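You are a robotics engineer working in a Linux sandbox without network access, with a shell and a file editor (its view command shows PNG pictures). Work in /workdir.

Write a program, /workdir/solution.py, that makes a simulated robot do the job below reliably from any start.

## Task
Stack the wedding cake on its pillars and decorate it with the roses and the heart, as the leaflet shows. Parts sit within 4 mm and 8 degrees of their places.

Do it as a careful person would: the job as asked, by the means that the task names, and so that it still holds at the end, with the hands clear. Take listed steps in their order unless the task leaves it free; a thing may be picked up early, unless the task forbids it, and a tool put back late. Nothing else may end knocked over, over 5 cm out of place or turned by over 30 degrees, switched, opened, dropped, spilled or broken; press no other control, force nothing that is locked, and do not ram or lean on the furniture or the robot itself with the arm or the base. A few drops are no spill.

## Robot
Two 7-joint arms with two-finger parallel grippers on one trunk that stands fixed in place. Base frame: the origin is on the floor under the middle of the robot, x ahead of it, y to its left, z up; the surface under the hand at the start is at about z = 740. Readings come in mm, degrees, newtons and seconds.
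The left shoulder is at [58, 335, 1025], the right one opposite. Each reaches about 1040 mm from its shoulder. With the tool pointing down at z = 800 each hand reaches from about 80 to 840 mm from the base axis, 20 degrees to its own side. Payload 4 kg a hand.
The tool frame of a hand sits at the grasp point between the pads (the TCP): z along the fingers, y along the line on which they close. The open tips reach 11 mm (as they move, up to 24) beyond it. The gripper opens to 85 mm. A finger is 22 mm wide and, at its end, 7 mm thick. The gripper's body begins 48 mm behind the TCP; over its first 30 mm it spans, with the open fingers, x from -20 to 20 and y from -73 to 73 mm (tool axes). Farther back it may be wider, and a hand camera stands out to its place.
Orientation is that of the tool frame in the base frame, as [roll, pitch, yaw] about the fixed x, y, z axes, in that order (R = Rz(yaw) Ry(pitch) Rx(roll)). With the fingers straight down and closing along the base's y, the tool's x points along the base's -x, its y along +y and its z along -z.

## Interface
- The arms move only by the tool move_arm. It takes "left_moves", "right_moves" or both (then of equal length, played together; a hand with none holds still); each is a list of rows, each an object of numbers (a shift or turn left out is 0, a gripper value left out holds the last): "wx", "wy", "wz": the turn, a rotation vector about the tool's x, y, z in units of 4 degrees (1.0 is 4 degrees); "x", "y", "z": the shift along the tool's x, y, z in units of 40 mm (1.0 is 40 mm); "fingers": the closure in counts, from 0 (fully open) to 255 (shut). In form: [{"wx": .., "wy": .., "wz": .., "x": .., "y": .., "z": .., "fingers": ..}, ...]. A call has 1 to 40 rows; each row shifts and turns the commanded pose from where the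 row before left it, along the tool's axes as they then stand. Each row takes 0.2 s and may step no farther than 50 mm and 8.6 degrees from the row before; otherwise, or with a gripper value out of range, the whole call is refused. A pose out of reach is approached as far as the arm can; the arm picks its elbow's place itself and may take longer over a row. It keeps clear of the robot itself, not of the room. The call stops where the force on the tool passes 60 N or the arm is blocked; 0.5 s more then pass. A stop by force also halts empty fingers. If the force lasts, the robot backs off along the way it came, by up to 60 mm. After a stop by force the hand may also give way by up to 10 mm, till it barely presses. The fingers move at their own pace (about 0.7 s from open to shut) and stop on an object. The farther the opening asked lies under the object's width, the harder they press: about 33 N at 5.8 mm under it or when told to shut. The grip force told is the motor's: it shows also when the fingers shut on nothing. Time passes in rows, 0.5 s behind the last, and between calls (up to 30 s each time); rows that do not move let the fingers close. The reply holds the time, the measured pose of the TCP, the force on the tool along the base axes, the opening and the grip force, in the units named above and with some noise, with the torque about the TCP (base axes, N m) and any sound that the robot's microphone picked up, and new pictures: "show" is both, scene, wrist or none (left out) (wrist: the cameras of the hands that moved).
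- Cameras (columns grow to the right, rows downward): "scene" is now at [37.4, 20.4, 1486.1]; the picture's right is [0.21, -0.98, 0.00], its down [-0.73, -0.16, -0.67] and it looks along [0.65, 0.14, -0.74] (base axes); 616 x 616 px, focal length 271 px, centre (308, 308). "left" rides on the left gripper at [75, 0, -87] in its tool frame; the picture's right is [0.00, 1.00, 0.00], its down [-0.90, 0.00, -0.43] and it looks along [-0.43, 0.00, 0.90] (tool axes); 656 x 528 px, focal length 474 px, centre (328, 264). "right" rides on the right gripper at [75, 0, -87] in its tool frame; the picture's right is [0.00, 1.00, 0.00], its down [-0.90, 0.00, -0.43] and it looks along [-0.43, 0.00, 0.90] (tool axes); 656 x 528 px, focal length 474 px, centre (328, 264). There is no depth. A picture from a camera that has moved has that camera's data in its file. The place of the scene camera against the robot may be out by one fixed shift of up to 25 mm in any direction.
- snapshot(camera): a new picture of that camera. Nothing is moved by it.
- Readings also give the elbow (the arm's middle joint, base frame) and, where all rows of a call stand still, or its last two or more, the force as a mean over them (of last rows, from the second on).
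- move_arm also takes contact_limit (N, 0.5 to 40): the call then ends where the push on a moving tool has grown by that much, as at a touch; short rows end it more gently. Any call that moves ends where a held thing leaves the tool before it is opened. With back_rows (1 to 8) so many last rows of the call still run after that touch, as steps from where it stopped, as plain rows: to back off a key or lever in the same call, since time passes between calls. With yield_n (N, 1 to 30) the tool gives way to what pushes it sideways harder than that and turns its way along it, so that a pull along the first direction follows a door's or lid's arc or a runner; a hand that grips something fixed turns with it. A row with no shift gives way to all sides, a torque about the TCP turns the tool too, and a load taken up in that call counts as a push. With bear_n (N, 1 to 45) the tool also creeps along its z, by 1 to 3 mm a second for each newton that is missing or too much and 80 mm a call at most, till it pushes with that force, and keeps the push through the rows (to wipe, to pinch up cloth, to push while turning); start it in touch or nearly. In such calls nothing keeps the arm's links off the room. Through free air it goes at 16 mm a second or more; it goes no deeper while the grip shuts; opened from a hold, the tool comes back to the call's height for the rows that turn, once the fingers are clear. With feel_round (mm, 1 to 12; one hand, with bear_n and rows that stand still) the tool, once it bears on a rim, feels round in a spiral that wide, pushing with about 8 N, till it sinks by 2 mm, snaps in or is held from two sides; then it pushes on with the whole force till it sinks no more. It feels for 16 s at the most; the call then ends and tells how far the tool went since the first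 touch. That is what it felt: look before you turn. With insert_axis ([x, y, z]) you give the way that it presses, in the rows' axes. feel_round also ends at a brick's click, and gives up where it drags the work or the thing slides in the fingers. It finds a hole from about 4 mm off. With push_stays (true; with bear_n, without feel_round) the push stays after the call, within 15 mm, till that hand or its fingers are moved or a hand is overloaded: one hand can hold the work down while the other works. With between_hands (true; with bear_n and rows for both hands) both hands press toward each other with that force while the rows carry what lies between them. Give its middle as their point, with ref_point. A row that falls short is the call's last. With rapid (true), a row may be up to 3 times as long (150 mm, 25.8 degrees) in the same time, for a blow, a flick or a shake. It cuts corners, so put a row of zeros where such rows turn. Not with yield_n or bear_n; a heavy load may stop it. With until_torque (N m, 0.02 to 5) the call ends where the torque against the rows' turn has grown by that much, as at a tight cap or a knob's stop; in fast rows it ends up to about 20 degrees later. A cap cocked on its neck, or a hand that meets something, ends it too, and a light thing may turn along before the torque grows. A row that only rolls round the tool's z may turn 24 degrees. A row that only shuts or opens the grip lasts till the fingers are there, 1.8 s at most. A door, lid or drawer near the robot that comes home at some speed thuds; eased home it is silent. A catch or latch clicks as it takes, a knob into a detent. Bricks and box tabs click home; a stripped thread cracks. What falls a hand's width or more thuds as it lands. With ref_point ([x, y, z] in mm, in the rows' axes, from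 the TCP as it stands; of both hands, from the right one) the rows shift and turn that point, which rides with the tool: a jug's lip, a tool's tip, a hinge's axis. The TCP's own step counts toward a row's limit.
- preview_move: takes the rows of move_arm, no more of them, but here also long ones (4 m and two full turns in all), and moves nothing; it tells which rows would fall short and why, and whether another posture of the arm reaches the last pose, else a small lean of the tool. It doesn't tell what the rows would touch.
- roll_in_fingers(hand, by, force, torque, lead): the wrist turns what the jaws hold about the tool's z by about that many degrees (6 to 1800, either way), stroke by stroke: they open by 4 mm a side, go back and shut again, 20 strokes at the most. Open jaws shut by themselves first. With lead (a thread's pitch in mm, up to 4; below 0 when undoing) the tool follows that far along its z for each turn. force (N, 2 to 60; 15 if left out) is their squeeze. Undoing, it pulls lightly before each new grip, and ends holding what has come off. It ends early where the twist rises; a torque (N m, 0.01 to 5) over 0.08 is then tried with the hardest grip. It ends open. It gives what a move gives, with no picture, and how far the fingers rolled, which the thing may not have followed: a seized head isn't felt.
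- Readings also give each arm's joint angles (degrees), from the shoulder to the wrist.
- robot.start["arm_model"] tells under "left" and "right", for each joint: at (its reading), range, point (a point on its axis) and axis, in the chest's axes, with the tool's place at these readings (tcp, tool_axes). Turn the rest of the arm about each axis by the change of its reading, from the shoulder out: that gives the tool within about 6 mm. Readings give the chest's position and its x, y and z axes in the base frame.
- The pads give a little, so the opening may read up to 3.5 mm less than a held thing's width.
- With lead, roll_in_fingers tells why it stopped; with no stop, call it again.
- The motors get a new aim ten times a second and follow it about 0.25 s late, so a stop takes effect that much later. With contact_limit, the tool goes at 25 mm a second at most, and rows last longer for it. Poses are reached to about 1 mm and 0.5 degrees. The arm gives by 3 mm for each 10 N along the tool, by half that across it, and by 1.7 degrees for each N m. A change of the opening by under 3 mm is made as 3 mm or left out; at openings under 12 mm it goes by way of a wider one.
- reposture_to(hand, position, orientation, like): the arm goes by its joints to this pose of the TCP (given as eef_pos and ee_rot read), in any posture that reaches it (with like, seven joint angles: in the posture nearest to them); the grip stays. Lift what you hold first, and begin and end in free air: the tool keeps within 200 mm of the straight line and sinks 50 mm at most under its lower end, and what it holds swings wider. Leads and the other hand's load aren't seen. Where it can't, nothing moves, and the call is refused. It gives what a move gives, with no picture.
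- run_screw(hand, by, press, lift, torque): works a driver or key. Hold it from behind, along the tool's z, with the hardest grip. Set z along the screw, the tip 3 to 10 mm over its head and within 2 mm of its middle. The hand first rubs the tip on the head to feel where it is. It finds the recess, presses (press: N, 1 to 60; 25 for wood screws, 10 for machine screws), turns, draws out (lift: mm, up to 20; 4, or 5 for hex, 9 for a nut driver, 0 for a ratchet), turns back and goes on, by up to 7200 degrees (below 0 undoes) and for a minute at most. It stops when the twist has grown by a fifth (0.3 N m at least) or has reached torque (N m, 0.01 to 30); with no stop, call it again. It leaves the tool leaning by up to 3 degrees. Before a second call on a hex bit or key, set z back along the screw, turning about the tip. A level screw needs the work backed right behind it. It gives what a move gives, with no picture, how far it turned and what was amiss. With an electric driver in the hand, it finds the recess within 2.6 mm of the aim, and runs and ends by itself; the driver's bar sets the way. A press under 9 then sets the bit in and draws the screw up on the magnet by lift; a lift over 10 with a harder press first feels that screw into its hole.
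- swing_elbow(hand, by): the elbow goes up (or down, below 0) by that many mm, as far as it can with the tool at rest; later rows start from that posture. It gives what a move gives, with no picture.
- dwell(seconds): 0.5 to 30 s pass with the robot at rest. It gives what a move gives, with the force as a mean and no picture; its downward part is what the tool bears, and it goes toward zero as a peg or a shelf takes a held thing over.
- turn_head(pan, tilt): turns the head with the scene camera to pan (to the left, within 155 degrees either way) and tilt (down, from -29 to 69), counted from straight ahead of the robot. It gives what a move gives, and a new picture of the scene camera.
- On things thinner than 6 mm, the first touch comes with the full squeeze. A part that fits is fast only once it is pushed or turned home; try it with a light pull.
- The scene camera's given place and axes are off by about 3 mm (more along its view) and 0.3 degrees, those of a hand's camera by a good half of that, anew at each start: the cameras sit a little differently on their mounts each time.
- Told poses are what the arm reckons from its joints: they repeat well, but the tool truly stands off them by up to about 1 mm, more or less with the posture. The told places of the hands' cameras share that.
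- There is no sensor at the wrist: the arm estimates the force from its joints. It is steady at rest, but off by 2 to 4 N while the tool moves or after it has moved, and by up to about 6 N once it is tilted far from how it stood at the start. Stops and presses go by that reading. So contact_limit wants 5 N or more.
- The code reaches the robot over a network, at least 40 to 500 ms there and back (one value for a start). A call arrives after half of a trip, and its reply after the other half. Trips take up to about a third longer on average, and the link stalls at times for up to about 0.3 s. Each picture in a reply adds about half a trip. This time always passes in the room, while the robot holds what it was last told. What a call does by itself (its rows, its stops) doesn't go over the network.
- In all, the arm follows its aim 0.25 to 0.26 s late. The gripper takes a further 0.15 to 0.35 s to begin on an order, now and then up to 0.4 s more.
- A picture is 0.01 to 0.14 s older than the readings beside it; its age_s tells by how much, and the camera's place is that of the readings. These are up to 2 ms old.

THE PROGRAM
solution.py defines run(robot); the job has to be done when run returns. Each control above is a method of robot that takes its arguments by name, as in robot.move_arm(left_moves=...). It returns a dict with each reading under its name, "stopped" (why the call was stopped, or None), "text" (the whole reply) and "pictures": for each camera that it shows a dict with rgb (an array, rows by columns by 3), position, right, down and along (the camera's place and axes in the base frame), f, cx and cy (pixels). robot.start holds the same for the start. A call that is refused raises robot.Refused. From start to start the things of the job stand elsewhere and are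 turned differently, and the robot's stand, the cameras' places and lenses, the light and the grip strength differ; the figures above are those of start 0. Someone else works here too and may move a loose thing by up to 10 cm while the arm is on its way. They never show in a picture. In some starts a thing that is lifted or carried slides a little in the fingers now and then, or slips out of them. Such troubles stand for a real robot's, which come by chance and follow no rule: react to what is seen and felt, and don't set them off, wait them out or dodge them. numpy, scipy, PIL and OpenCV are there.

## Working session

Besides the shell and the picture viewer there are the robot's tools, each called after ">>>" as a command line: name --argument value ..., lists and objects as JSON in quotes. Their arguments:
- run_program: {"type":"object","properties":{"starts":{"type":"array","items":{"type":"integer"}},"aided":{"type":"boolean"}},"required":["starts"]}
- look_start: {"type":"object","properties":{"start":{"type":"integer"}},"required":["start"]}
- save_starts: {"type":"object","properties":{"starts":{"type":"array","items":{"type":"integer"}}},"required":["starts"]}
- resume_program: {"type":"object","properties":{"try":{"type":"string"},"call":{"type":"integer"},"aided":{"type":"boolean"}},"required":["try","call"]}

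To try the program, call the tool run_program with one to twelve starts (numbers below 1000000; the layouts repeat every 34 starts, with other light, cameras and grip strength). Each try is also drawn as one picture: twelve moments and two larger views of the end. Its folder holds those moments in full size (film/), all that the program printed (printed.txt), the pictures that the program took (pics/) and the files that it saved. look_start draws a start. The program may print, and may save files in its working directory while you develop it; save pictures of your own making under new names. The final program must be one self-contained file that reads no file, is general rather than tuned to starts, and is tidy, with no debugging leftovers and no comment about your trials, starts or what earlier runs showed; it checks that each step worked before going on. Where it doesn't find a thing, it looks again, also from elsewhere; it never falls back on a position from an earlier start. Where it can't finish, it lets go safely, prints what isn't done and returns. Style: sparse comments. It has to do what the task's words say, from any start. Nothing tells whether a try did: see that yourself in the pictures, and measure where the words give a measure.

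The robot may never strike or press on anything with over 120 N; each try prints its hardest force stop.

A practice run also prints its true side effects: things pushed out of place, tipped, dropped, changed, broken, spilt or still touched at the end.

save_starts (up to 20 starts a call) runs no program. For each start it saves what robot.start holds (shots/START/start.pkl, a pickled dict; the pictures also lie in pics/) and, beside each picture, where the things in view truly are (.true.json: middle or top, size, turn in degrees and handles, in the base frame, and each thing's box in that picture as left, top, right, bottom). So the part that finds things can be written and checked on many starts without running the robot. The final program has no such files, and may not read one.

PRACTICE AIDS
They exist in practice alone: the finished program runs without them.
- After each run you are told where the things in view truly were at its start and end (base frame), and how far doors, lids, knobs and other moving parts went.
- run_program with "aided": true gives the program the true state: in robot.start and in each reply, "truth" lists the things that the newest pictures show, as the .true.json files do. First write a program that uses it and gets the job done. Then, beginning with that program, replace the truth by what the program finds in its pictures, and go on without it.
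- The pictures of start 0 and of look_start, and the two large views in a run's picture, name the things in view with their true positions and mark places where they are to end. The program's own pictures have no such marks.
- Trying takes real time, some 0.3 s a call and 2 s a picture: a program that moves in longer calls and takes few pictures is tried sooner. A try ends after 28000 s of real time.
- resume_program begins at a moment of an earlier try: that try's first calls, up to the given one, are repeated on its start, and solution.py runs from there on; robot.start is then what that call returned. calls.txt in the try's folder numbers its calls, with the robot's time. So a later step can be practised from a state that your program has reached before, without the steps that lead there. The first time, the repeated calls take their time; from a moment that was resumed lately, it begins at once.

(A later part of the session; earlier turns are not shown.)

```bash
cd /workdir/dev; wc -l src/*; cat src/d_job.py
```

```text
  330 src/a_model.py
  401 src/b_vision.py
  151 src/c_moving.py
  618 src/d_job.py
  155 src/z_dev.py
 1655 total


# The job

TRIES = 7
PARKED = {"right": Pose([330, -450, 1100], DOWN), "left": Pose([450, 480, 1130], leaning(35, 0))}
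SEARCH = [np.array([x, y, TABLE + 50]) for x, y in
          ((530, -70), (560, 420), (680, 400), (600, 180), (440, 420), (440, 150), (640, -100), (720, 100), (620, 520))]
# Columns that stand for the kit to the left of the work.
KEEP_OUT = [(x, y, 45, TABLE + top) for x in range(550, 780, 40) for y, top in ((660, 45), (695, 125))]
SMALL_GRIPS = [Pose([-0.5, 0, 41], leaning(0, lean)) for lean in (8, 20)]
SMALL_WIDTH = 45


def viewpoint(target, heading, lean, distance):
    """The tool's pose from which the camera sees the target clear of the fingers."""
    R = leaning(heading, lean)
    return Pose(target - R @ (CAMERA_AT + CAMERA_AXES @ [0, -0.14, 0.99] * distance), R)


def pusher(centre, heading, gap=0):
    """The left hand upright behind the middle tier's plate, its fingers 56 apart."""
    return upright(centre, heading) @ Pose([76.6 + gap, 0, 3 + fingertip(56)], DOWN)


def beneath(place):
    """Where the lifters are clear of the middle tier's plate."""
    return place.p - (4 if place.p[2] > TABLE + 5 else 0) * UP


@dataclass
class Hold:
    """The tool's pose on what it holds, points on that thing's outside, and the hole that it came from."""
    tool: Pose
    points: np.ndarray
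    home: Site = None
    crosswise: bool = False


class Job:
    def __init__(self, robot):
        self.arms, self.troubles = Arms(robot), (Trouble, robot.Refused)
        self.rack, self.bottom, self.middle, self.small = self.stands = make_stands()
        self.mount = Pose(CAMERA_AT, CAMERA_AXES)
        self.cast = colour_cast(robot.start["pictures"]["left"])
        self.hold, self.failures, self.chance = None, 0, np.random.default_rng(0)

    def steps(self):
        return [("finding the tiers and the rack", lambda: self.persist(self.survey)),
                ("the large rose", lambda: self.fill(self.bottom, LARGE_ROSE)),
                ("the small roses", lambda: self.fill(self.bottom, ROSE)),
                ("the long pillars", lambda: self.fill(self.bottom, LONG_PILLAR)),
                ("the middle tier", lambda: self.persist(self.stack, self.middle, self.bottom, self.bring_middle)),
                ("the short pillars", lambda: self.fill(self.middle, SHORT_PILLAR)),
                ("the small tier", lambda: self.persist(self.stack, self.small, self.middle, self.bring_small)),
                ("the heart", lambda: self.fill(self.small, HEART))]

    def persist(self, step, *arguments):
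        """Tries a step till it works, each time anew from the parking places."""
        for self.failures in range(TRIES):
            try:
                return step(*arguments)
            except self.troubles as trouble:
                if self.failures == TRIES - 1:
                    raise
                print(f"Trying again: {trouble}.")
                self.withdraw()

    def choose(self, options, lack):
        """The best of these scored options; the more often the step has failed, the more the choice varies."""
        if not options:
            raise Trouble(lack)
        return max(options, key=lambda option: option[0] + self.chance.normal(0, 0.6 * self.failures))[1]

    # Getting about

    def known(self, but=None):
        return [stand for stand in self.stands if stand.place and stand is not but]

    def columns(self, but=None, table=True):
        found = [column for stand in self.known(but) for column in stand.columns()]
        return np.array(found + KEEP_OUT + [(0, 0, 5000, TABLE if table else 0)])

    def follow(self, goal, hand, opening=None, step=45, carried=None):
        """Goes by the shortest free route that the arm can follow, and says whether there was one."""
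        widths = {round(self.arms.width(hand)), round(opening or self.arms.width(hand))}
        load = [self.hold.tool.inverse().at(self.hold.points)] if self.hold and hand == "left" else []
        points, columns = np.vstack([*map(hand_points, widths), *load]), self.columns(carried)
        free = (stops for margin, stops in product((22, 7), routes(self.arms.pose(hand), goal))
                if is_free(stops, points, columns, hand, margin))
        for stops in islice(free, 6):
            if self.arms.can_follow(stops, hand):
                stopped = self.arms.play({hand: through(stops, step)}, opening)
                if stopped or self.arms.pose(hand).distance(goal) > 8:
                    raise Trouble(f"the {hand} hand did not get there ({stopped})")
                return True
        return False

    def travel(self, goal, hand="left", opening=None):
        """Goes to the goal, if need be by way of the parking place, to turn the wrist or change the posture."""
        for _ in range(4):
            swing = winding(goal) - winding(self.arms.pose()) if hand == "left" else 0
            if abs(swing) < 130 and self.follow(goal, hand, opening):
                return
            stop = PARKED[hand]
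            if hand == "left":
                stop = Pose(stop.p, leaning(facing(stop.p) + winding(goal) - swing + np.clip(swing / 2, -120, 120), 0))
            if not self.follow(stop, hand) and self.arms.pose(hand).p[2] < 1160:
                break
            self.arms.reposture(stop, hand)
        raise Trouble(f"there is no free way for the {hand} hand")

    def withdraw(self):
        """Raises the hands off the work and parks them."""
        away = [hand for hand, parked in PARKED.items() if self.arms.pose(hand).distance(parked) > 8]
        for hand in away:
            self.arms.shift(np.clip(1170 - self.arms.pose(hand).p[2], 0, 90) * UP, 15, hand)
        for hand in away:
            with suppress(*self.troubles):
                self.travel(PARKED[hand], hand)
                self.arms.reposture(PARKED[hand], hand)

    # Looking

    def look(self):
        return View(self.arms.picture(), self.mount, self.cast)

    def look_at(self, target, distance, lean=10, aside=5):
        poses = [viewpoint(target, facing(target) + aside + turned, lean + more, distance)
                 for turned, more in product(range(0, 100, 20), range(0, 50, 4))]
        self.travel(max(poses, key=lambda pose: (min(spare_reach(pose), 20), not cramped(pose))))
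        return self.look()

    def update(self, stand, views, slack=0.5):
        """Corrects the stand's place from these views and returns the marks that they show."""
        others = [other for other in self.known(stand) if other.level == stand.level and other.radius > stand.radius]
        place, matches = identify(views, stand, stand.place, others)
        if matches:
            firm = slack < 1 and stand.place is not None and place.near(stand.place)
            stand.place = refine(matches, stand.place if firm else place, stand.level, slack, firm)
        return matches

    def confirm(self, stand, view):
        """Corrects the stand's place from a close view, which has to show it about where it was."""
        before = stand.place
        if not self.update(stand, [view]) or not stand.place.near(before):
            raise Trouble(f"the {stand.name} is not where it was")

    def inspect(self, stand):
        views = (self.look_at(stand.top(), 200 + stand.radius, 15, aside) for aside in (5, 30, 55))
        return stand.place is not None and any(len(self.update(stand, [view])) >= 2 for view in views)

    def locate(self, stand):
        """Looks closely at the stand, and searches for it if it is not where it was."""
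        if self.inspect(stand):
            return
        if stand.place and self.update(stand, [self.look_at(stand.top(), 380)]) and self.inspect(stand):
            return
        last_seen = stand.place
        for spot in SEARCH if stand.level == TABLE else []:
            stand.place = None
            view = self.look_at(spot, 400)
            for missing in self.stands:
                if missing.place is None:
                    self.update(missing, [view])
            if self.inspect(stand):
                return
        stand.place = last_seen
        raise Trouble(f"the {stand.name} is not to be seen")

    def calibrate(self):
        """Finds how the hand camera sits on its mount."""
        for spot in SEARCH:
            mount, misfit = fit_mount(self.look())
            if misfit < 0.8 and np.linalg.norm(mount.p - CAMERA_AT) < 6:
                self.mount = mount
                return
            self.look_at(spot, 400)
        raise Trouble("the camera does not see the fingers clearly")

    def survey(self):
        for hand, parked in PARKED.items():
            self.arms.reposture(parked, hand)
        self.calibrate()
        self.update(self.bottom, [View(self.arms.robot.start["pictures"]["left"], self.mount, self.cast)])
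        for stand in self.stands:
            self.locate(stand)

    # Roses, pillars and the heart

    def best_hold(self, stand, sites, tools):
        """The roomiest way to hold a part at one of the sites: site, heading and the tool's pose on the part."""
        found = []
        for site in sites:
            kind, hole = site.kind, stand.hole(site)
            columns = np.vstack([self.columns(stand), *stand.columns(body=False, without=site)])
            asides = [stand.place.yaw - facing(hole)] if kind is HEART else range(3, 70, 6)
            for aside, (rank, tool) in product(asides, enumerate(tools)):
                pose = upright(hole, facing(hole) + aside) @ tool
                room = clearance(pose.at(hand_points(kind.opening)), columns)
                reach = spare_reach(pose.moved((kind.height + 20) * UP))
                if room > 1.5 and reach > 0:
                    score = min(room, 10) + min(reach, 40) / 5 - abs(aside - 12) / 25 - 1.5 * rank
                    found.append((score, (site, facing(hole) + aside, tool)))
        return self.choose(found, f"there is no room for the hand at the {stand.name}")

    def holding(self, kind):
        return -4 < self.arms.width() - kind.width < 6

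    def look_at_held(self):
        """Takes a picture, and from it how the part now sits in the fingers."""
        kind, view = self.hold.home.kind, self.look()
        if not self.holding(kind):
            raise Trouble(f"the {kind.name} has left the fingers")
        self.hold.tool = fit_hold(view, kind, self.hold.tool)
        return view

    def take(self, kind):
        """Draws a part from the rack."""
        def gripping(up):
            return upright(rack.hole(site) + up * UP, heading) @ tool

        rack, arms = self.rack, self.arms
        self.locate(rack)
        sites = [site for site in rack.sites if site.kind is kind and site.filled]
        site, heading, tool = self.best_hold(rack, sites, [kind.tool(*grip) for grip in kind.grips])
        self.travel(gripping(kind.height + 15), opening=kind.opening)
        before = rack.place
        if self.update(rack, [self.look()]) and not rack.place.near(before):
            raise Trouble("the rack is not where it was")
        if arms.lower(gripping(4), 12, contact_limit=7) or arms.lower(gripping(0), 4, contact_limit=7):
            raise Trouble(f"the hand met something on its way to the {kind.name}")
        arms.grip(kind.width - 6)
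        pose = arms.pose()
        self.hold, site.filled = Hold(tool, kind.points(), site), False
        if abs(arms.width() - kind.width) > 3:
            arms.grip(kind.opening)
            raise Trouble(f"the fingers did not close on the {kind.name}")
        if arms.shift((kind.spike + 8) * UP, 8):
            raise Trouble(f"the {kind.name} did not come out of the rack")
        self.travel(pose.moved((kind.spike + 70) * UP - 30 * ahead(heading)))
        before = rack.place
        if self.update(rack, [self.look()]) and rack.place.near(before):
            held = upright(rack.hole(site), heading).inverse() @ pose
            self.hold.tool = Pose(held.p * [1, 0, 1], leaning(0, np.degrees(np.arcsin(held.R[0, 2]))))
        self.look_at_held()

    def insert(self, stand, site):
        """Sets the held part into the hole and lets go."""
        def placing(up, back=0, aside=0):
            return upright(stand.hole(site), heading) @ Pose([-back, aside, up]) @ self.hold.tool

        kind, arms = site.kind, self.arms
        _, heading, _ = self.best_hold(stand, [site], [self.hold.tool])
        self.travel(placing(kind.spike + 55, 90, 25 if kind is HEART else 0))
        if not self.update(stand, [self.look_at_held()]):
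            self.locate(stand)
            raise Trouble(f"the {stand.name} is not where it was")
        for back in (0, 0, 2, -2):
            tool = self.hold.tool
            self.travel(placing(kind.spike + 20))
            self.confirm(stand, self.look_at_held())
            tip = tool.inverse().at([0, 0, -kind.spike])
            if self.hold.tool is not tool:
                continue
            for up, step in ((kind.spike + 3, 5), (kind.spike - 5, 1.5), (1.5, 4)):
                if arms.lower(placing(up, back), step, tip, contact_limit=6):
                    break
            height = arms.pose().p[2] - placing(0).p[2]
            if height < kind.spike - 10 and not hole_shows(self.look(), stand.hole(site), kind.hole):
                break
            arms.shift((kind.spike + 20 - height) * UP, 8)
        else:
            raise Trouble(f"the {kind.name} does not go into its hole")
        arms.grip(kind.opening)
        site.filled = True
        arms.go(placing(kind.height + 15), 12)
        if not standing(self.look(), stand, site):
            raise Trouble(f"the {kind.name} is not seen in its hole")
        self.hold = None

    def fill_site(self, stand, site):
        if self.hold and not self.holding(site.kind):
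            self.trace(stand, site)
        if not site.filled:
            if not self.hold:
                self.take(site.kind)
            if self.hold.crosswise:
                self.regrip(site.kind)
            self.insert(stand, site)

    def fill(self, stand, kind):
        sites = [site for site in stand.sites if site.kind is kind]
        for site in sorted(sites, key=lambda site: -np.linalg.norm((stand.hole(site) - SHOULDER["left"])[:2])):
            self.persist(self.fill_site, stand, site)

    # A part that has left the fingers

    def trace(self, stand, site):
        """Looks for the part in its hole and where it came from, or else all over the table, and picks it up."""
        kind, found = site.kind, []
        for owner, hole in ((stand, site), (self.rack, self.hold.home)):
            self.locate(owner)
            target = owner.hole(hole) + kind.height / 2 * UP
            views = (self.look_at(target, 220, 30, aside) for aside in (5, 25, 45))
            hole.filled = sum(standing(view, owner, hole) for view in views) > 1
            if hole.filled:
                self.hold = None
< truncated lines 316-343 >
...iews) > 1 and score > 0.52:
            return settled(lying(kind, trial), kind, columns)

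    def pick_up(self, kind, part):
        """Takes a part that lies, if there is room with a grip that serves to set it in, or else crosswise."""
        arms, columns, options = self.arms, self.columns(), []
        opening = kind.width + 7.5
        points = np.vstack([hand_points(opening), hand_points(kind.width)])
        for (tool, depth, crosswise), spin in product(kind.lying_grips(), [0] if kind is HEART else range(0, 360, 15)):
            pose = part @ upright([0, 0, 0], spin) @ tool
            if (pose.R[2, 2] < -0.4 and 5 < winding(pose) < 305 and not cramped(pose)
                    and spare_reach(pose.moved(70 * UP)) > 5 and clearance(pose.at(points), columns) > 0.8):
                room = clearance(pose.at(points), columns[:-1] - [0, 0, 0, 6])
                score = depth / 2 + min(room, 7) - 4 * crosswise - 12 * abs(pose.R[2, 1]) - pose.R[2, 2]
                options.append((score, (pose, tool, crosswise)))
        pose, tool, crosswise = self.choose(options, f"there is no room for the hand at the fallen {kind.name}")
        self.travel(pose.moved(60 * UP), opening=opening)
        if arms.lower(pose.moved(6 * UP), 8, contact_limit=7) or arms.lower(pose, 2, contact_limit=6):
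            raise Trouble(f"the hand met something on its way to the fallen {kind.name}")
        arms.grip(kind.width - 6)
        self.hold = Hold(tool, kind.points(), self.hold.home, crosswise)
        if not self.holding(kind):
            arms.grip(opening)
            raise Trouble(f"the fingers did not close on the fallen {kind.name}")
        arms.shift(70 * UP, 10)

    def lay_down(self, kind):
        """Lays the held part on the open table, turned so that it can be taken well, and returns it as a trial."""
        columns, options = self.columns(table=False), []
        for spot, aside in product(grid([380, 430], range(0, 500, 50), [TABLE + kind.lying_height]), (70, 100)):
            trial = np.r_[spot, facing(spot) + aside, 90]
            poses = [lying(kind, trial) @ tool for tool in (self.hold.tool, kind.tool(*kind.grips[1]))]
            if all(5 < winding(pose) < 305 and spare_reach(pose) > 15 and not cramped(pose) for pose in poses):
                room = min(clearance(pose.at(hand_points(OPEN)), columns) for pose in poses)
                options.append((min(room, 90) / 10 - self.arms.pose().distance(poses[0]) / 300, (trial, poses[0])))
        trial, pose = self.choose(options, f"there is no room to lay the {kind.name} down")
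        self.travel(pose.moved(40 * UP))
        self.arms.lower(pose.moved(1.5 * UP), 4, contact_limit=6)
        self.arms.grip(kind.width + 8)
        self.arms.shift(60 * UP, 10)
        return trial

    def regrip(self, kind):
        trial = self.lay_down(kind)
        self.arms.grip(OPEN)
        if part := self.examine(kind, trial):
            self.pick_up(kind, part)
        if not part or self.hold.crosswise:
            raise Trouble(f"the {kind.name} is not yet held so that it can be set in")

    # The tiers

    def seated(self, tier, seat):
        """Looks from two sides whether a tier that was set on its pillars sits there."""
        views = [self.look_at(tier.top(), 200, lean, aside) for lean, aside in ((30, 50), (25, 5))]
        if len(self.update(tier, views, slack=6)) < 4 and not self.inspect(tier):
            tier.place, tier.level = None, TABLE
            return False
        if tier.place.distance(seat) > 3.2 or tier.place.tilt > 2.5 or abs(wrap(tier.place.yaw - seat.yaw)) > 6:
            return False
        tier.place = upright([*tier.place.p[:2], seat.p[2]], tier.place.yaw)
        return True

    def stack(self, tier, base, bring):
        if self.hold or tier.level == TABLE or not self.seated(tier, base.seat()):
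            bring()
            tier.place, tier.level = base.seat(), base.seat().p[2]
            if not self.seated(tier, base.seat()):
                raise Trouble(f"the {tier.name} does not sit on its pillars")

    def lifting_room(self, centre, across):
        """How well both hands fit at the middle tier if it stands there; below zero they do not."""
        columns, spare = self.columns(self.middle, table=False), []
        for gap, up in ((0, 0), (15, 0), (30, 80)):
            for hand, pose in Lifters(centre + up * UP, across, gap).poses().items():
                spare += [spare_reach(pose, hand) - 12, clearance(pose.at(hand_points(OPEN)), columns) - 10]
        return min(spare)

    def lifting_line(self, start, goal):
        """The best direction from the right hand to the left for carrying the tier between these places."""
        swing = wrap(goal.yaw - start.yaw)
        options = []
        for across in range(65, 116, 5):
            room = min(self.lifting_room(start.p, across), self.lifting_room(goal.p, across + swing))
            if room > 0 and 65 <= across + swing <= 115:
                options.append((min(room, 25) - abs(across + swing / 2 - 88) / 3, across))
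        return self.choose(options, "") if options else None

    def push_middle(self):
        """Draws the middle tier toward the robot, to where there is room for both hands."""
        tier, arms = self.middle, self.arms
        centre, columns = tier.place.p, self.columns(tier, table=False)
        options = []
        for aside, length in product(range(3, 75, 6), range(30, 300, 15)):
            heading = facing(centre) + aside
            goal = centre - length * ahead(heading)
            if goal[0] < 370 or heading < facing(goal) + 2:
                continue
            start = pusher(centre, heading, 6)
            way = np.linspace(centre, goal, 12)
            room = min(clearance(start.at(hand_points(56)), columns), clearance(way, columns) - PLATE,
                       spare_reach(start.moved(80 * UP)))
            ease = min(self.lifting_room(goal, across) for across in (75, 100)) if room > 3 else 0
            if ease > 0:
                options.append((min(room, 15) + min(ease, 20) / 2 - length / 20, (heading, length)))
        heading, length = self.choose(options, "there is no way to draw the middle tier into the open")
        self.travel(pusher(centre, heading, 6).moved(80 * UP), opening=56)
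        for up in (52, 0):
            self.confirm(tier, self.look())
            if arms.lower(pusher(tier.place.p, heading, 6).moved(up * UP), 4, contact_limit=7):
                raise Trouble("the hand met something behind the middle tier")
        tier.place = tier.place.moved(-length * ahead(heading))
        arms.go(pusher(tier.place.p, heading), 6)
        arms.go(pusher(tier.place.p, heading, 8), 8)
        arms.shift(80 * UP, 20)

    def reach_under_middle(self, across):
        tier, arms = self.middle, self.arms
        hands = Lifters(tier.place.p + 80 * UP, across, 30)
        for hand, pose in hands.poses().items():
            self.travel(pose, hand, OPEN)
        if tier.level == TABLE:
            self.confirm(tier, self.look())
        for up, gap in ((58, 26), (38, 22), (20, 17), (4, 12)):
            stopped = hands.move(arms, beneath(tier.place) + up * UP, gap, 4, contact_limit=7)
            if stopped or not in_place(self.look(), tier):
                hands.move(arms, hands.centre + 10 * UP, gap + 8, 6)
                raise Trouble("the middle tier is not where it was")
        hands.centre = beneath(tier.place)
        for hand, pose in hands.poses().items():
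            arms.lower(pose, 3, (0, -OPEN / 2, 11), hand)
        return hands

    def carry_middle(self, goal, across):
        """Lifts the tier between both hands and sets it down at the goal, or back if something is amiss."""
        def over(place):
            return hands.move(arms, [*place.p[:2], top], -1, 12, across + wrap(place.yaw - start.yaw))

        def carried():
            view = self.look()
            roses = [site for site in self.bottom.sites if site.kind is ROSE]
            on_cake = hands.centre[2] > TABLE + 100 and np.linalg.norm((hands.centre - self.bottom.place.p)[:2]) < 10
            return (has_ribbon(view, tier, Pose(hands.centre))
                    and (not on_cake or any(standing(view, self.bottom, site) for site in roses)))

        tier, arms = self.middle, self.arms
        hands = self.reach_under_middle(across)
        start = tier.place
        top = max(start.p[2], goal.p[2]) + 22
        hands.move(arms, hands.centre, -1, 2)
        hands.move(arms, start.p + 12 * UP, -1, 2)
        arrived = not over(start) and carried() and not over(goal) and carried()
        if not arrived:
            over(start)
        tier.place = goal if arrived else start
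        hands.move(arms, tier.place.p + 10 * UP, -1, 4 if arrived else 12)
        hands.move(arms, beneath(tier.place), -1, 2, **{} if arrived else {"contact_limit": 8})
        hands.move(arms, hands.centre, 17, 3)
        if not arrived:
            raise Trouble("the middle tier was not carried to its place")
        self.withdraw()

    def bring_middle(self):
        tier = self.middle
        for _ in range(4):
            for stand in (self.bottom, self.small, tier) if tier.level == TABLE else ():
                self.locate(stand)
            seat = self.bottom.seat()
            turned = upright(tier.place.p, seat.yaw)
            if across := self.lifting_line(tier.place, seat):
                return self.carry_middle(seat, across)
            if abs(wrap(seat.yaw - tier.place.yaw)) > 8 and (across := self.lifting_line(tier.place, turned)):
                self.carry_middle(turned, across)
            else:
                self.push_middle()
        raise Trouble("there is no room for both hands at the middle tier")

    def small_hold(self, seat):
        """The roomiest way to take the small tier, such that the wrist can also set it down: heading and grip."""
        tier, options = self.small, []
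        swing = wrap(seat.yaw - tier.place.yaw)
        columns = self.columns(tier, table=False) if tier.level == TABLE else np.array(KEEP_OUT)
        right, left = sorted((facing(tier.place.p), facing(seat.p) - swing))
        for heading, (rank, grip) in product(np.arange(left + 6, right + 315, 8), enumerate(SMALL_GRIPS)):
            at_seat = upright(seat.p + 30 * UP, heading + swing) @ grip
            poses = [upright(tier.place.p, heading) @ Pose([-back, 0, up]) @ grip
                     for back, up in ((0, 0), (30, 0), (60, 70), (0, 60))]
            room = min(clearance(np.vstack([pose.at(hand_points(OPEN)) for pose in poses]), columns),
                       *(spare_reach(pose) - 5 for pose in [*poses, at_seat]))
            if room > 3:
                options.append((min(room, 15) - min(heading - left, 80) / 10 - 3 * rank, (heading, grip)))
        return self.choose(options, "there is no room for the hand at the small tier")

    def take_small(self, heading, grip):
        """Takes the small tier with a squeeze too light to mark it."""
        def gripping(back, up):
            return upright(tier.place.p, heading) @ Pose([-back, 0, up]) @ grip

        tier, arms = self.small, self.arms
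        self.travel(gripping(60, 70), opening=OPEN)
        for back, up in ((50, 52), (42, 34), (36, 17), (30, 0), (4, 0), (0, 0)):
            if up > 20 and tier.level == TABLE:
                self.confirm(tier, self.look())
            elif back and not in_place(self.look(), tier):
                raise Trouble("the small tier is not where it was")
            if arms.lower(gripping(back, up), 4, contact_limit=7):
                raise Trouble("the hand met something on its way to the small tier")
        arms.grip(SMALL_WIDTH)
        arms.wait(1)
        self.hold = Hold(tier.place.inverse() @ arms.pose(), np.vstack([ring(41, 0, 16), ring(41, 14, 16)]))
        arms.shift(24 * UP, 4)

    def small_hangs_straight(self):
        """Finds from its ribbon whether the held tier has slid; if so, its hole has to agree."""
        view, tier = self.look(), self.small
        slid = ribbon_shift(view, tier, view.tool @ self.hold.tool.inverse())
        if slid < -18 and self.arms.squeeze() < 1.5:
            self.hold, tier.place = None, self.middle.seat()
            tier.level = tier.place.p[2]
            raise Trouble("the small tier has left the fingers")
        if abs(slid) > 3:
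            tool = self.hold.tool.moved(-slid * UP)
            if not hole_shows(view, (view.tool @ tool.inverse()).at(tier.height * UP), HEART.hole):
                return False
            self.hold.tool = tool
        return True

    def carry_small(self, place, back=0):
        pose = place @ self.hold.tool
        return self.follow(pose.moved(30 * UP + back * ahead(pose.yaw)), "left", step=20, carried=self.small)

    def set_small_down(self, place):
        arms, pose = self.arms, place @ self.hold.tool
        arms.lower(pose.moved(12 * UP), 5)
        arms.lower(pose.moved(0.5 * UP), 2)
        arms.grip(OPEN)
        self.hold = None
        arms.shift(50 * UP + 15 * ahead(pose.yaw), 10)

    def bring_small(self):
        tier = self.small
        if not self.hold:
            for stand in (self.middle, tier) if tier.level == TABLE else ():
                self.locate(stand)
            self.take_small(*self.small_hold(self.middle.seat()))
        seat = self.middle.seat()
        if (self.small_hangs_straight() and self.carry_small(seat, 45) and in_place(self.look(), self.middle)
                and self.carry_small(seat) and self.small_hangs_straight()):
            return self.set_small_down(seat)
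        if self.carry_small(tier.place):
            self.set_small_down(tier.place)
        raise Trouble("the small tier was not carried to its place")

    # The end

    def leave(self):
        """Returns what is still in the fingers to the rack, or lays it on the table, and parks the hands."""
        self.withdraw()
        if self.hold and self.hold.home and self.holding(self.hold.home.kind):
            with suppress(*self.troubles):
                self.insert(self.rack, self.hold.home)
            self.withdraw()
        if self.hold and (not self.hold.home or self.holding(self.hold.home.kind)):
            columns = self.columns(table=False)
            spot = max(grid([400], range(0, 400, 50), [TABLE]), key=lambda spot: clearance(spot[None], columns))
            with suppress(*self.troubles):
                self.travel(upright(spot + 70 * UP, facing(spot) + 10) @ self.hold.tool)
                self.arms.shift(-70 * UP, 3, contact_limit=6)
                self.arms.grip(OPEN)
            self.hold = None
            self.withdraw()


def run(robot):
    job = Job(robot)
    steps = job.steps()
    for k, (_, step) in enumerate(steps):
        try:
            step()
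        except job.troubles as trouble:
            print(f"Stopped: {trouble}. Not done: {', '.join(name for name, _ in steps[k:])}.")
            break
    job.leave()
```

```bash
cd /workdir/dev; cat src/c_moving.py
```

```text
# Moving

POSTURE = [-5, 18, -35, 85, 10, 84, 147]
PLATE = 71.3
LIFTER_SLOPE = 35


def row(a, b):
    values = [*(a.R.T @ (b.p - a.p) / 40), *(a.turn_to(b) / 4)]
    return dict(zip(("x", "y", "z", "wx", "wy", "wz"), map(float, values)))


def rows(path):
    return [row(a, b) for a, b in zip(path, path[1:])]


def closure(opening):
    return int(np.clip(round((OPEN - opening) / OPEN * 255), 0, 255))


def through(stops, step):
    return stops[:1] + [pose for a, b in zip(stops, stops[1:]) for pose in line(a, b, step)[1:]]


def routes(start, goal):
    """Ways from start to goal, shortest first: straight, or raised and drawn back toward the robot."""
    found = []
    for rise, back, late in product((0, 40, 90, 150, 220, 300, 380), (0, 70, 150, 240), (False, True)):
        level = min(start.p[2], goal.p[2]) + rise
        limit = max(max(start.p[0], goal.p[0]) - back, 330)
        first, last = (Pose([min(end.p[0], limit), end.p[1], max(end.p[2], level)], end.R) for end in (start, goal))
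        stops = [start, first, last, goal]
        if late:
            stops[1:3] = Pose([*start.p[:2], first.p[2]], start.R), first, last, Pose([*goal.p[:2], last.p[2]], goal.R)
        stops = stops[:1] + [b for a, b in zip(stops, stops[1:]) if a.distance(b) > 0 or a.R is not b.R]
        found.append((sum(a.distance(b) + 10 for a, b in zip(stops, stops[1:])), stops))
    return [stops for _, stops in sorted(dict(found).items())]


def is_free(stops, points, columns, hand, wanted):
    """Whether the route is in reach and keeps the wanted margin, which may shrink toward its ends."""
    ends = [(end, clearance(end.at(points), columns)) for end in (stops[0], stops[-1])]
    reach = min(12, *(spare_reach(end, hand) for end, _ in ends))
    for pose in through(stops, 14)[1:-1]:
        margin = min(wanted, *(room + 0.15 * pose.distance(end) - 1 for end, room in ends))
        if spare_reach(pose, hand) < reach or clearance(pose.at(points), columns) < margin:
            return False
    return True


class Arms:
    """The robot's controls. Moves return why they were stopped, or None."""

    def __init__(self, robot):
        self.robot, self.state = robot, robot.start

    def pose(self, hand="left"):
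        return Pose(self.state[f"{hand}_eef_pos"], turn("xyz", self.state[f"{hand}_ee_rot"]))

    def width(self, hand="left"):
        return self.state[f"{hand}_grip_width"]

    def squeeze(self):
        return self.state["left_gripper_force"]

    def send(self, paths, opening, options):
        moves = {f"{hand}_moves": rows(path) + [{}] * 3 for hand, path in paths.items()}
        first = next(iter(moves.values()))
        if opening is not None:
            first[0]["fingers"] = closure(opening)
        for k in range(0, len(first), 40):
            self.state = self.robot.move_arm(**{name: part[k:k + 40] for name, part in moves.items()}, **options)
            if self.state["stopped"]:
                break
        return self.state["stopped"]

    def play(self, paths, opening=None, **options):
        """A light grip may be told as lost while it holds; the move goes on unless the fingers have shut further."""
        for _ in range(8):
            hand, path = next(iter(paths.items()))
            width = self.width(hand)
            stopped = self.send(paths, opening, options)
            if "left the tool" not in (stopped or "") or self.width(hand) < width - 3:
                break
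            pose = self.pose(hand)
            nearest = np.argmin([pose.distance(other) + np.linalg.norm(pose.turn_to(other)) for other in path])
            paths = {hand: [pose, *path[nearest:]]}
        return stopped

    def go(self, goal, step, hand="left", **options):
        return self.play({hand: line(self.pose(hand), goal, step)}, **options)

    def shift(self, by, step, hand="left", **options):
        return self.go(self.pose(hand).moved(by), step, hand, **options)

    def lower(self, goal, step, point=(0, 0, 0), hand="left", **options):
        """Brings a point of the tool over its goal and then straight there. The wrist, which has play, keeps still."""
        pose = self.pose(hand)
        way = goal.at(point) - pose.at(point)
        over = pose.moved([way[0], way[1], np.clip(way[2], -1, 1)])
        return self.play({hand: through([pose, over, pose.moved(way)], step)}, **options)

    def grip(self, opening):
        self.state = self.robot.move_arm(left_moves=[{"fingers": closure(opening)}])

    def wait(self, seconds):
        self.state = self.robot.dwell(seconds=seconds)

    def reposture(self, pose, hand):
        orientation = Rotation.from_matrix(pose.R).as_euler("xyz", degrees=True)
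        self.state = self.robot.reposture_to(hand=hand, position=pose.p.tolist(), orientation=orientation.tolist(),
                                             like=POSTURE)

    def can_follow(self, stops, hand):
        reply = self.robot.preview_move(**{f"{hand}_moves": rows(stops)})
        return f"{hand} hand would fall short" not in reply

    def picture(self):
        return self.robot.snapshot(camera="left")["pictures"]["left"]


class Lifters:
    """Both hands wide open, each with its lower finger as a ramp under the middle tier's plate.
    Across is the direction from the right hand to the left, and gap how far each is drawn back."""

    def __init__(self, centre, across, gap):
        self.centre, self.across, self.gap = centre, across, gap

    def poses(self):
        slope = np.radians(LIFTER_SLOPE)
        level = 1 + 7.5 * np.cos(slope)
        radius = PLATE - (11 - level) / np.tan(slope) + self.gap
        poses = {}
        for hand, side in (("left", 1), ("right", -1)):
            R = turn("z", self.across - 90) @ turn("x", side * (LIFTER_SLOPE - 90)) @ DOWN
            edge = self.centre + side * radius * ahead(self.across) + level * UP
            poses[hand] = Pose(edge - R @ [0, side * OPEN / 2, fingertip(OPEN)], R @ turn("z", 90 + 90 * side))
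        return poses

    def move(self, arms, centre, gap, step, across=None, **options):
        a, b = np.r_[self.centre, self.across, self.gap], np.r_[centre, across or self.across, gap]
        count = int(np.ceil(1.6 * max(np.linalg.norm((b - a) * [1, 1, 1, 4, 1]) / step, 2)))
        shares = (1 - np.cos(np.linspace(0, np.pi, count + 1))) / 2
        poses = [Lifters(q[:3], *q[3:]).poses() for q in a + shares[:, None] * (b - a)]
        stopped = arms.play({hand: [pose[hand] for pose in poses] for hand in SHOULDER}, **options)
        self.centre, self.across, self.gap = b[:3], *b[3:]
        if stopped:
            self.centre = self.centre + arms.pose().p - poses[-1]["left"].p
        return stopped
```

```bash
cd /workdir/dev; cat src/a_model.py
```

```text
"""Builds the wedding cake in the leaflet's order. Lengths are in mm, angles in degrees."""
from contextlib import suppress
from dataclasses import dataclass
from functools import cached_property, lru_cache
from itertools import combinations, islice, product

import cv2
import numpy as np
from scipy.optimize import differential_evolution, least_squares
from scipy.spatial.transform import Rotation

UP = np.array([0.0, 0.0, 1.0])
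DOWN = np.diag([-1.0, 1.0, -1.0])
SHOULDER = {"left": np.array([58.0, 335.0, 1025.0]), "right": np.array([58.0, -335.0, 1025.0])}
ARM_LENGTH = 712.0
HAND_LENGTH = 309.5
OPEN = 85.3
TABLE = 740.0
CAMERA_AT = np.array([75.0, 0.0, -87.4])
CAMERA_AXES = np.array([[0.0, -0.9027, -0.4303], [1.0, 0.0, 0.0], [0.0, -0.4303, 0.9027]])


class Trouble(Exception):
    """A step did not work."""


# Geometry

def turn(axis, degrees):
    return Rotation.from_euler(axis, degrees, degrees=True).as_matrix()


def wrap(degrees, period=360.0):
    return (degrees + period / 2) % period - period / 2


def bearing(vector):
    return np.degrees(np.arctan2(vector[1], vector[0]))


def ahead(heading):
    return turn("z", heading)[:, 0]


def leaning(heading, lean):
    """Fingers down and leaning toward the heading, with the camera on the rear side."""
    return turn("z", heading) @ turn("y", -lean) @ DOWN


class Pose:
    def __init__(self, p, R=np.eye(3)):
        self.p, self.R = np.array(p, float), R

    def __matmul__(self, other):
        return Pose(self.at(other.p), self.R @ other.R)

    def at(self, points):
        return self.p + np.asarray(points, float) @ self.R.T

    def inverse(self):
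        return Pose(-self.R.T @ self.p, self.R.T)

    def moved(self, shift):
        return Pose(self.p + shift, self.R)

    def turn_to(self, other):
        return Rotation.from_matrix(self.R.T @ other.R).as_rotvec(degrees=True)

    def toward(self, other, share):
        part = Rotation.from_rotvec(self.turn_to(other) * share, degrees=True).as_matrix()
        return Pose(self.p + (other.p - self.p) * share, self.R @ part)

    def distance(self, other):
        return np.linalg.norm(other.p - self.p)

    def near(self, other):
        return self.distance(other) < 5 and abs(wrap(self.yaw - other.yaw)) < 6

    @property
    def yaw(self):
        return bearing(self.R[:, 0])

    @property
    def tilt(self):
        return np.degrees(np.arccos(min(1.0, self.R[2, 2])))


def upright(p, yaw):
    return Pose(p, turn("z", yaw))


def ring(radius, z, count):
    angles = np.arange(count) * 2 * np.pi / count
    return np.c_[radius * np.cos(angles), radius * np.sin(angles), np.full(count, z)]


def grid(*axes):
    return np.stack(np.meshgrid(*axes), -1).reshape(-1, len(axes))


def line(start, goal, step):
    """Poses from start to goal, both included."""
    count = max(start.distance(goal) / step, np.linalg.norm(start.turn_to(goal)) / 7, 1)
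    return [start.toward(goal, share) for share in np.linspace(0, 1, int(np.ceil(count)) + 1)]


# The hand

def fingertip(opening):
    """How far the tips stand beyond the TCP."""
    return np.sqrt(57.5 ** 2 - (37 - (OPEN - opening) / 2) ** 2) - 33


@lru_cache(maxsize=None)
def hand_points(opening):
    def box(x, y, z, step):
        return grid(*(np.linspace(lo, hi, int(np.ceil((hi - lo) / step)) + 1) for lo, hi in (x, y, z)))

    pad, tip = opening / 2, fingertip(opening)
    finger = np.vstack([box((-11, 11), (pad, pad + 8), (tip - 8, tip), 6),
                        box((-11, 11), (pad, pad + 12), (tip - 22, tip - 14), 8),
                        box((-12, 12), (pad, pad + 17), (tip - 36, tip - 29), 9),
                        box((-14, 14), (pad + 12, pad + 31), (tip - 57, tip - 45), 10),
                        box((-20, 20), (pad + 2, pad + 13), (tip - 50, tip - 39), 11),
                        box((-20, 20), (25, 45), (-66, -56), 11),
                        box((-12, 12), (50, 68), (-92, -60), 12)])
    wrist = [ring(46, z, 14) for z in range(-300, -110, 20)]
    return np.vstack([finger, finger * [1, -1, 1], *wrist,
                      box((-37, 37), (-43, 43), (-100, -70), 16),
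                      box((48, 91), (-16, 16), (-106, -72), 12),
                      box((-60, 60), (-45, 45), (-150, -120), 18)])


def distances(points, columns):
    """How far each point is from the nearest of the upright columns, given as rows of x, y, radius and top."""
    side = np.hypot(points[:, :1] - columns[:, 0], points[:, 1:2] - columns[:, 1]) - columns[:, 2]
    over = points[:, 2:] - columns[:, 3]
    return np.where((side > 0) & (over > 0), np.hypot(side, over), np.maximum(side, over)).min(1)


def clearance(points, columns):
    return distances(points, columns).min()


def spare_reach(pose, hand="left"):
    return ARM_LENGTH - np.linalg.norm(pose.at([0, 0, -HAND_LENGTH]) - SHOULDER[hand])


def cramped(pose):
    """Whether the left arm would be folded up or have its upper arm upright, where it slips into awkward postures."""
    wrist = pose.at([0, 0, -HAND_LENGTH]) - SHOULDER["left"]
    return np.linalg.norm(wrist) < 330 or np.linalg.norm(wrist - 420 * UP) < 365


def facing(point):
    return bearing(point - SHOULDER["left"])


def winding(pose):
    """How far the left hand is turned to the left of its arm. The wrist allows from about 0 to 320."""
    return wrap(pose.yaw - facing(pose.p) + 25) + 155


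# The kit

def flanks(*profile):
    """Strokes along both sides of a turned shape, given as (radius, height), seen from its -x side."""
    return [np.linspace([0, side * r1, z1], [0, side * r2, z2], 4)
            for (r1, z1), (r2, z2) in zip(profile, profile[1:]) for side in (1, -1)]


def rims(*circles):
    """Strokes along the near side of these circles, or the far side where the radius is negative."""
    angles = np.radians(np.linspace(10, 60, 4))
    return [np.c_[-r * np.cos(angles), side * r * np.sin(angles), np.full(4, z)]
            for r, z in circles for side in (1, -1)]


def pillar_outline(spike, stem, collar, top):
    return np.array(flanks((1.3, -spike), (stem, 4.5 - spike), (stem, -spike / 2), (stem, -6))
                    + flanks((collar, 0.3), (collar, 3.3)) + flanks((3, top + 1), (3, top + 5), (1.3, top + 8.5))
                    + rims((1.3, -spike), (collar, 0.3), (collar, 3.3), (collar, top - 2.7), (collar, top + 0.2)))


def heart_outline():
    t = np.radians([np.linspace(start, start + 15, 4) for start in (25, 45, 105, 125)])
    height = 35.8 + 1.28 * (13 * np.cos(t) - 5 * np.cos(2 * t) - 2 * np.cos(3 * t) - np.cos(4 * t))
    half = np.stack([np.where(t < 1.5, 0, -2.5), 20.7 * np.sin(t) ** 3, height], -1)
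    return np.array([*half, *half * [1, -1, 1], *flanks((0.6, -23), (2.3, -20.5), (2.3, -11), (2.3, -4)),
                     *flanks((6.7, 0.9), (6.7, 3.6)), *rims((0.6, -23), (6.7, 0.9))])


@dataclass(eq=False)
class Kind:
    """A part with a spike. Its origin lies where it meets the surface it stands in."""
    name: str
    radius: float
    foot: float
    height: float
    spike: float
    hole: float
    width: float
    opening: float
    grips: tuple
    outline: np.ndarray

    def tool(self, lean, past, level):
        """The tool's pose on the part for a grip: a lean and the place of the pads' front corner."""
        return Pose([past, 0, level], leaning(0, lean)) @ Pose([11, 0, -fingertip(self.width)])

    def lying_grips(self):
        """Ways to take the part as it lies: the tool's pose on it, how deep it grips, and whether it is crosswise."""
        for lean, past, level in self.grips:
            for depth in np.arange(past, 0, -1.5):
                yield self.tool(lean, depth, level), depth, False
        levels = (12, self.height / 2, self.height - 18) if self in PILLARS else (self.middle,)
        for (lean, flip), level, depth in product(CROSSWISE, levels, (8, 6, 4.5, 3, 1.5)):
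            tip = Pose([0, 0, level], leaning(0, lean) @ turn("z", flip))
            yield tip @ Pose((depth - fingertip(self.width)) * UP), depth, True

    def points(self):
        head = ring(self.radius, self.height - 8, 8) * [0.12 if self is HEART else 1, 1, 1]
        spike = ring(self.hole, 6 - self.spike, 4)
        return np.vstack([-self.spike * UP, spike, ring(self.foot, 0, 8), head, self.height * UP])

    @cached_property
    def whole_outline(self):
        """The outline with what does not show in the fingers: a rose's spike or a pillar's shaft."""
        spike = flanks((1, -24), (2.3, -20), (2.3, -12), (2.3, -4))
        shaft = flanks(*((self.width / 2, z) for z in np.linspace(8, self.height - 16, 3)))
        return np.array([*self.outline, *(spike if self in ROSES else shaft if self in PILLARS else [])])

    @property
    def middle(self):
        return self.grips[1][2]

    @property
    def lying_height(self):
        return 4 if self is HEART else self.radius

    @property
    def lying_tilts(self):
        return (48, 66, 88, 145, 178) if self in ROSES else (89,) if self in PILLARS else (95,)


LARGE_ROSE = Kind("large rose", 17.5, 11, 26, 24, 3.0, 34, 48, ((15, 8.5, 10), (25, 9.5, 13.5)),
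                  np.array(rims((11, 2.4), (-16, 22.4))))
ROSE = Kind("rose", 13.5, 8.4, 22, 24, 3.0, 26.5, 40, ((15, 8.5, 10), (25, 9, 13)),
            np.array(rims((8.4, 2), (-12.4, 19))))
LONG_PILLAR = Kind("long pillar", 10, 10, 73, 32, 5.3, 14.6, 32, ((35, 11, 31), (28, 9, 26), (43, 11, 37)),
                   pillar_outline(32, 4.6, 10, 65))
SHORT_PILLAR = Kind("short pillar", 8.5, 8.5, 53, 24, 4.5, 12, 28, ((35, 8, 18), (26, 5.5, 13.5), (43, 8, 22)),
                    pillar_outline(24, 3.7, 8.2, 45))
HEART = Kind("heart", 20, 6.7, 52, 23, 3.0, 41, 56, ((35, 14, 39), (45, 14, 43)), heart_outline())
ROSES, PILLARS = (LARGE_ROSE, ROSE), (LONG_PILLAR, SHORT_PILLAR)
CROSSWISE = ((65, 0), (90, 0), (90, 180), (115, 180), (150, 180))


@dataclass(eq=False)
class Site:
    """A hole for one kind of part."""
    kind: Kind
    u: float
    v: float
    filled: bool = False


@dataclass
class Mark:
    """Something on a stand that shows as a blob in a picture."""
    look: str
    point: np.ndarray
    size: float
    site: Site = None


class Stand:
    """A tier or the rack. Its place is the middle of its foot, and level the height it should rest at."""

    def __init__(self, name, height, radius, sites, bulk, beads=0):
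        self.name, self.height, self.radius, self.sites = name, height, radius, sites
        self.bulk, self.beads = bulk, beads
        self.place, self.level = None, TABLE

    def hole(self, site):
        return self.place.at([site.u, site.v, self.height])

    def top(self):
        return self.place.at([0, 0, self.height])

    def seat(self):
        """The place of a tier on this one's pillars."""
        return self.place @ Pose([0, 0, self.height + self.sites[-1].kind.height - 8])

    def marks(self):
        marks = [Mark("gold", point, 1.6) for point in ring(self.radius + 0.6, self.height - 7, self.beads)]
        for site in self.sites:
            kind, point = site.kind, np.array([site.u, site.v, self.height])
            if not site.filled:
                marks.append(Mark("dark", point - 0.5 * UP, kind.hole, site))
            elif kind in ROSES:
                marks.append(Mark("red", point + 0.55 * kind.height * UP, kind.radius, site))
        return marks

    def columns(self, body=True, without=None):
        local = list(self.bulk) if body else []
        for site in self.sites:
            if site.filled and site is not without:
                top = self.height + site.kind.height
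                spread = [(v, 4.5) for v in range(-16, 17, 4)] if site.kind is HEART else [(0, site.kind.radius)]
                local += [(site.u, site.v + v, radius, top) for v, radius in spread]
        return [(*self.place.at([u, v, 0])[:2], radius, self.place.p[2] + top) for u, v, radius, top in local]


def square(kind, half):
    return [Site(kind, u, v) for u in (half, -half) for v in (half, -half)]


def make_stands():
    cross = [Site(ROSE, u, v) for u, v in ((70, 0), (0, 70), (0, -70), (-70, 0))]
    rows = [Site(kind, u, v, True) for kind, u in ((ROSE, -78), (SHORT_PILLAR, 26), (LONG_PILLAR, 78))
            for v in (75, 25, -25, -75)]
    return (Stand("rack", 42, 100, [Site(LARGE_ROSE, -26, 50, True), Site(HEART, -26, -50, True), *rows],
                  [(42 * u, 41 * v, 30, 42) for u, v in product(range(-2, 3), repeat=2)]),
            Stand("bottom tier", 82, 90, [Site(LARGE_ROSE, 0, 0), *cross, *square(LONG_PILLAR, 36)],
                  [(0, 0, 112, 12), (0, 0, 92, 82)], beads=8),
            Stand("middle tier", 66, 55, square(SHORT_PILLAR, 21), [(0, 0, 72, 14), (0, 0, 57, 66)], beads=8),
            Stand("small tier", 59, 27, [Site(HEART, 0, 0)], [(0, 0, 41, 14), (0, 0, 29, 59)], beads=4))
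```

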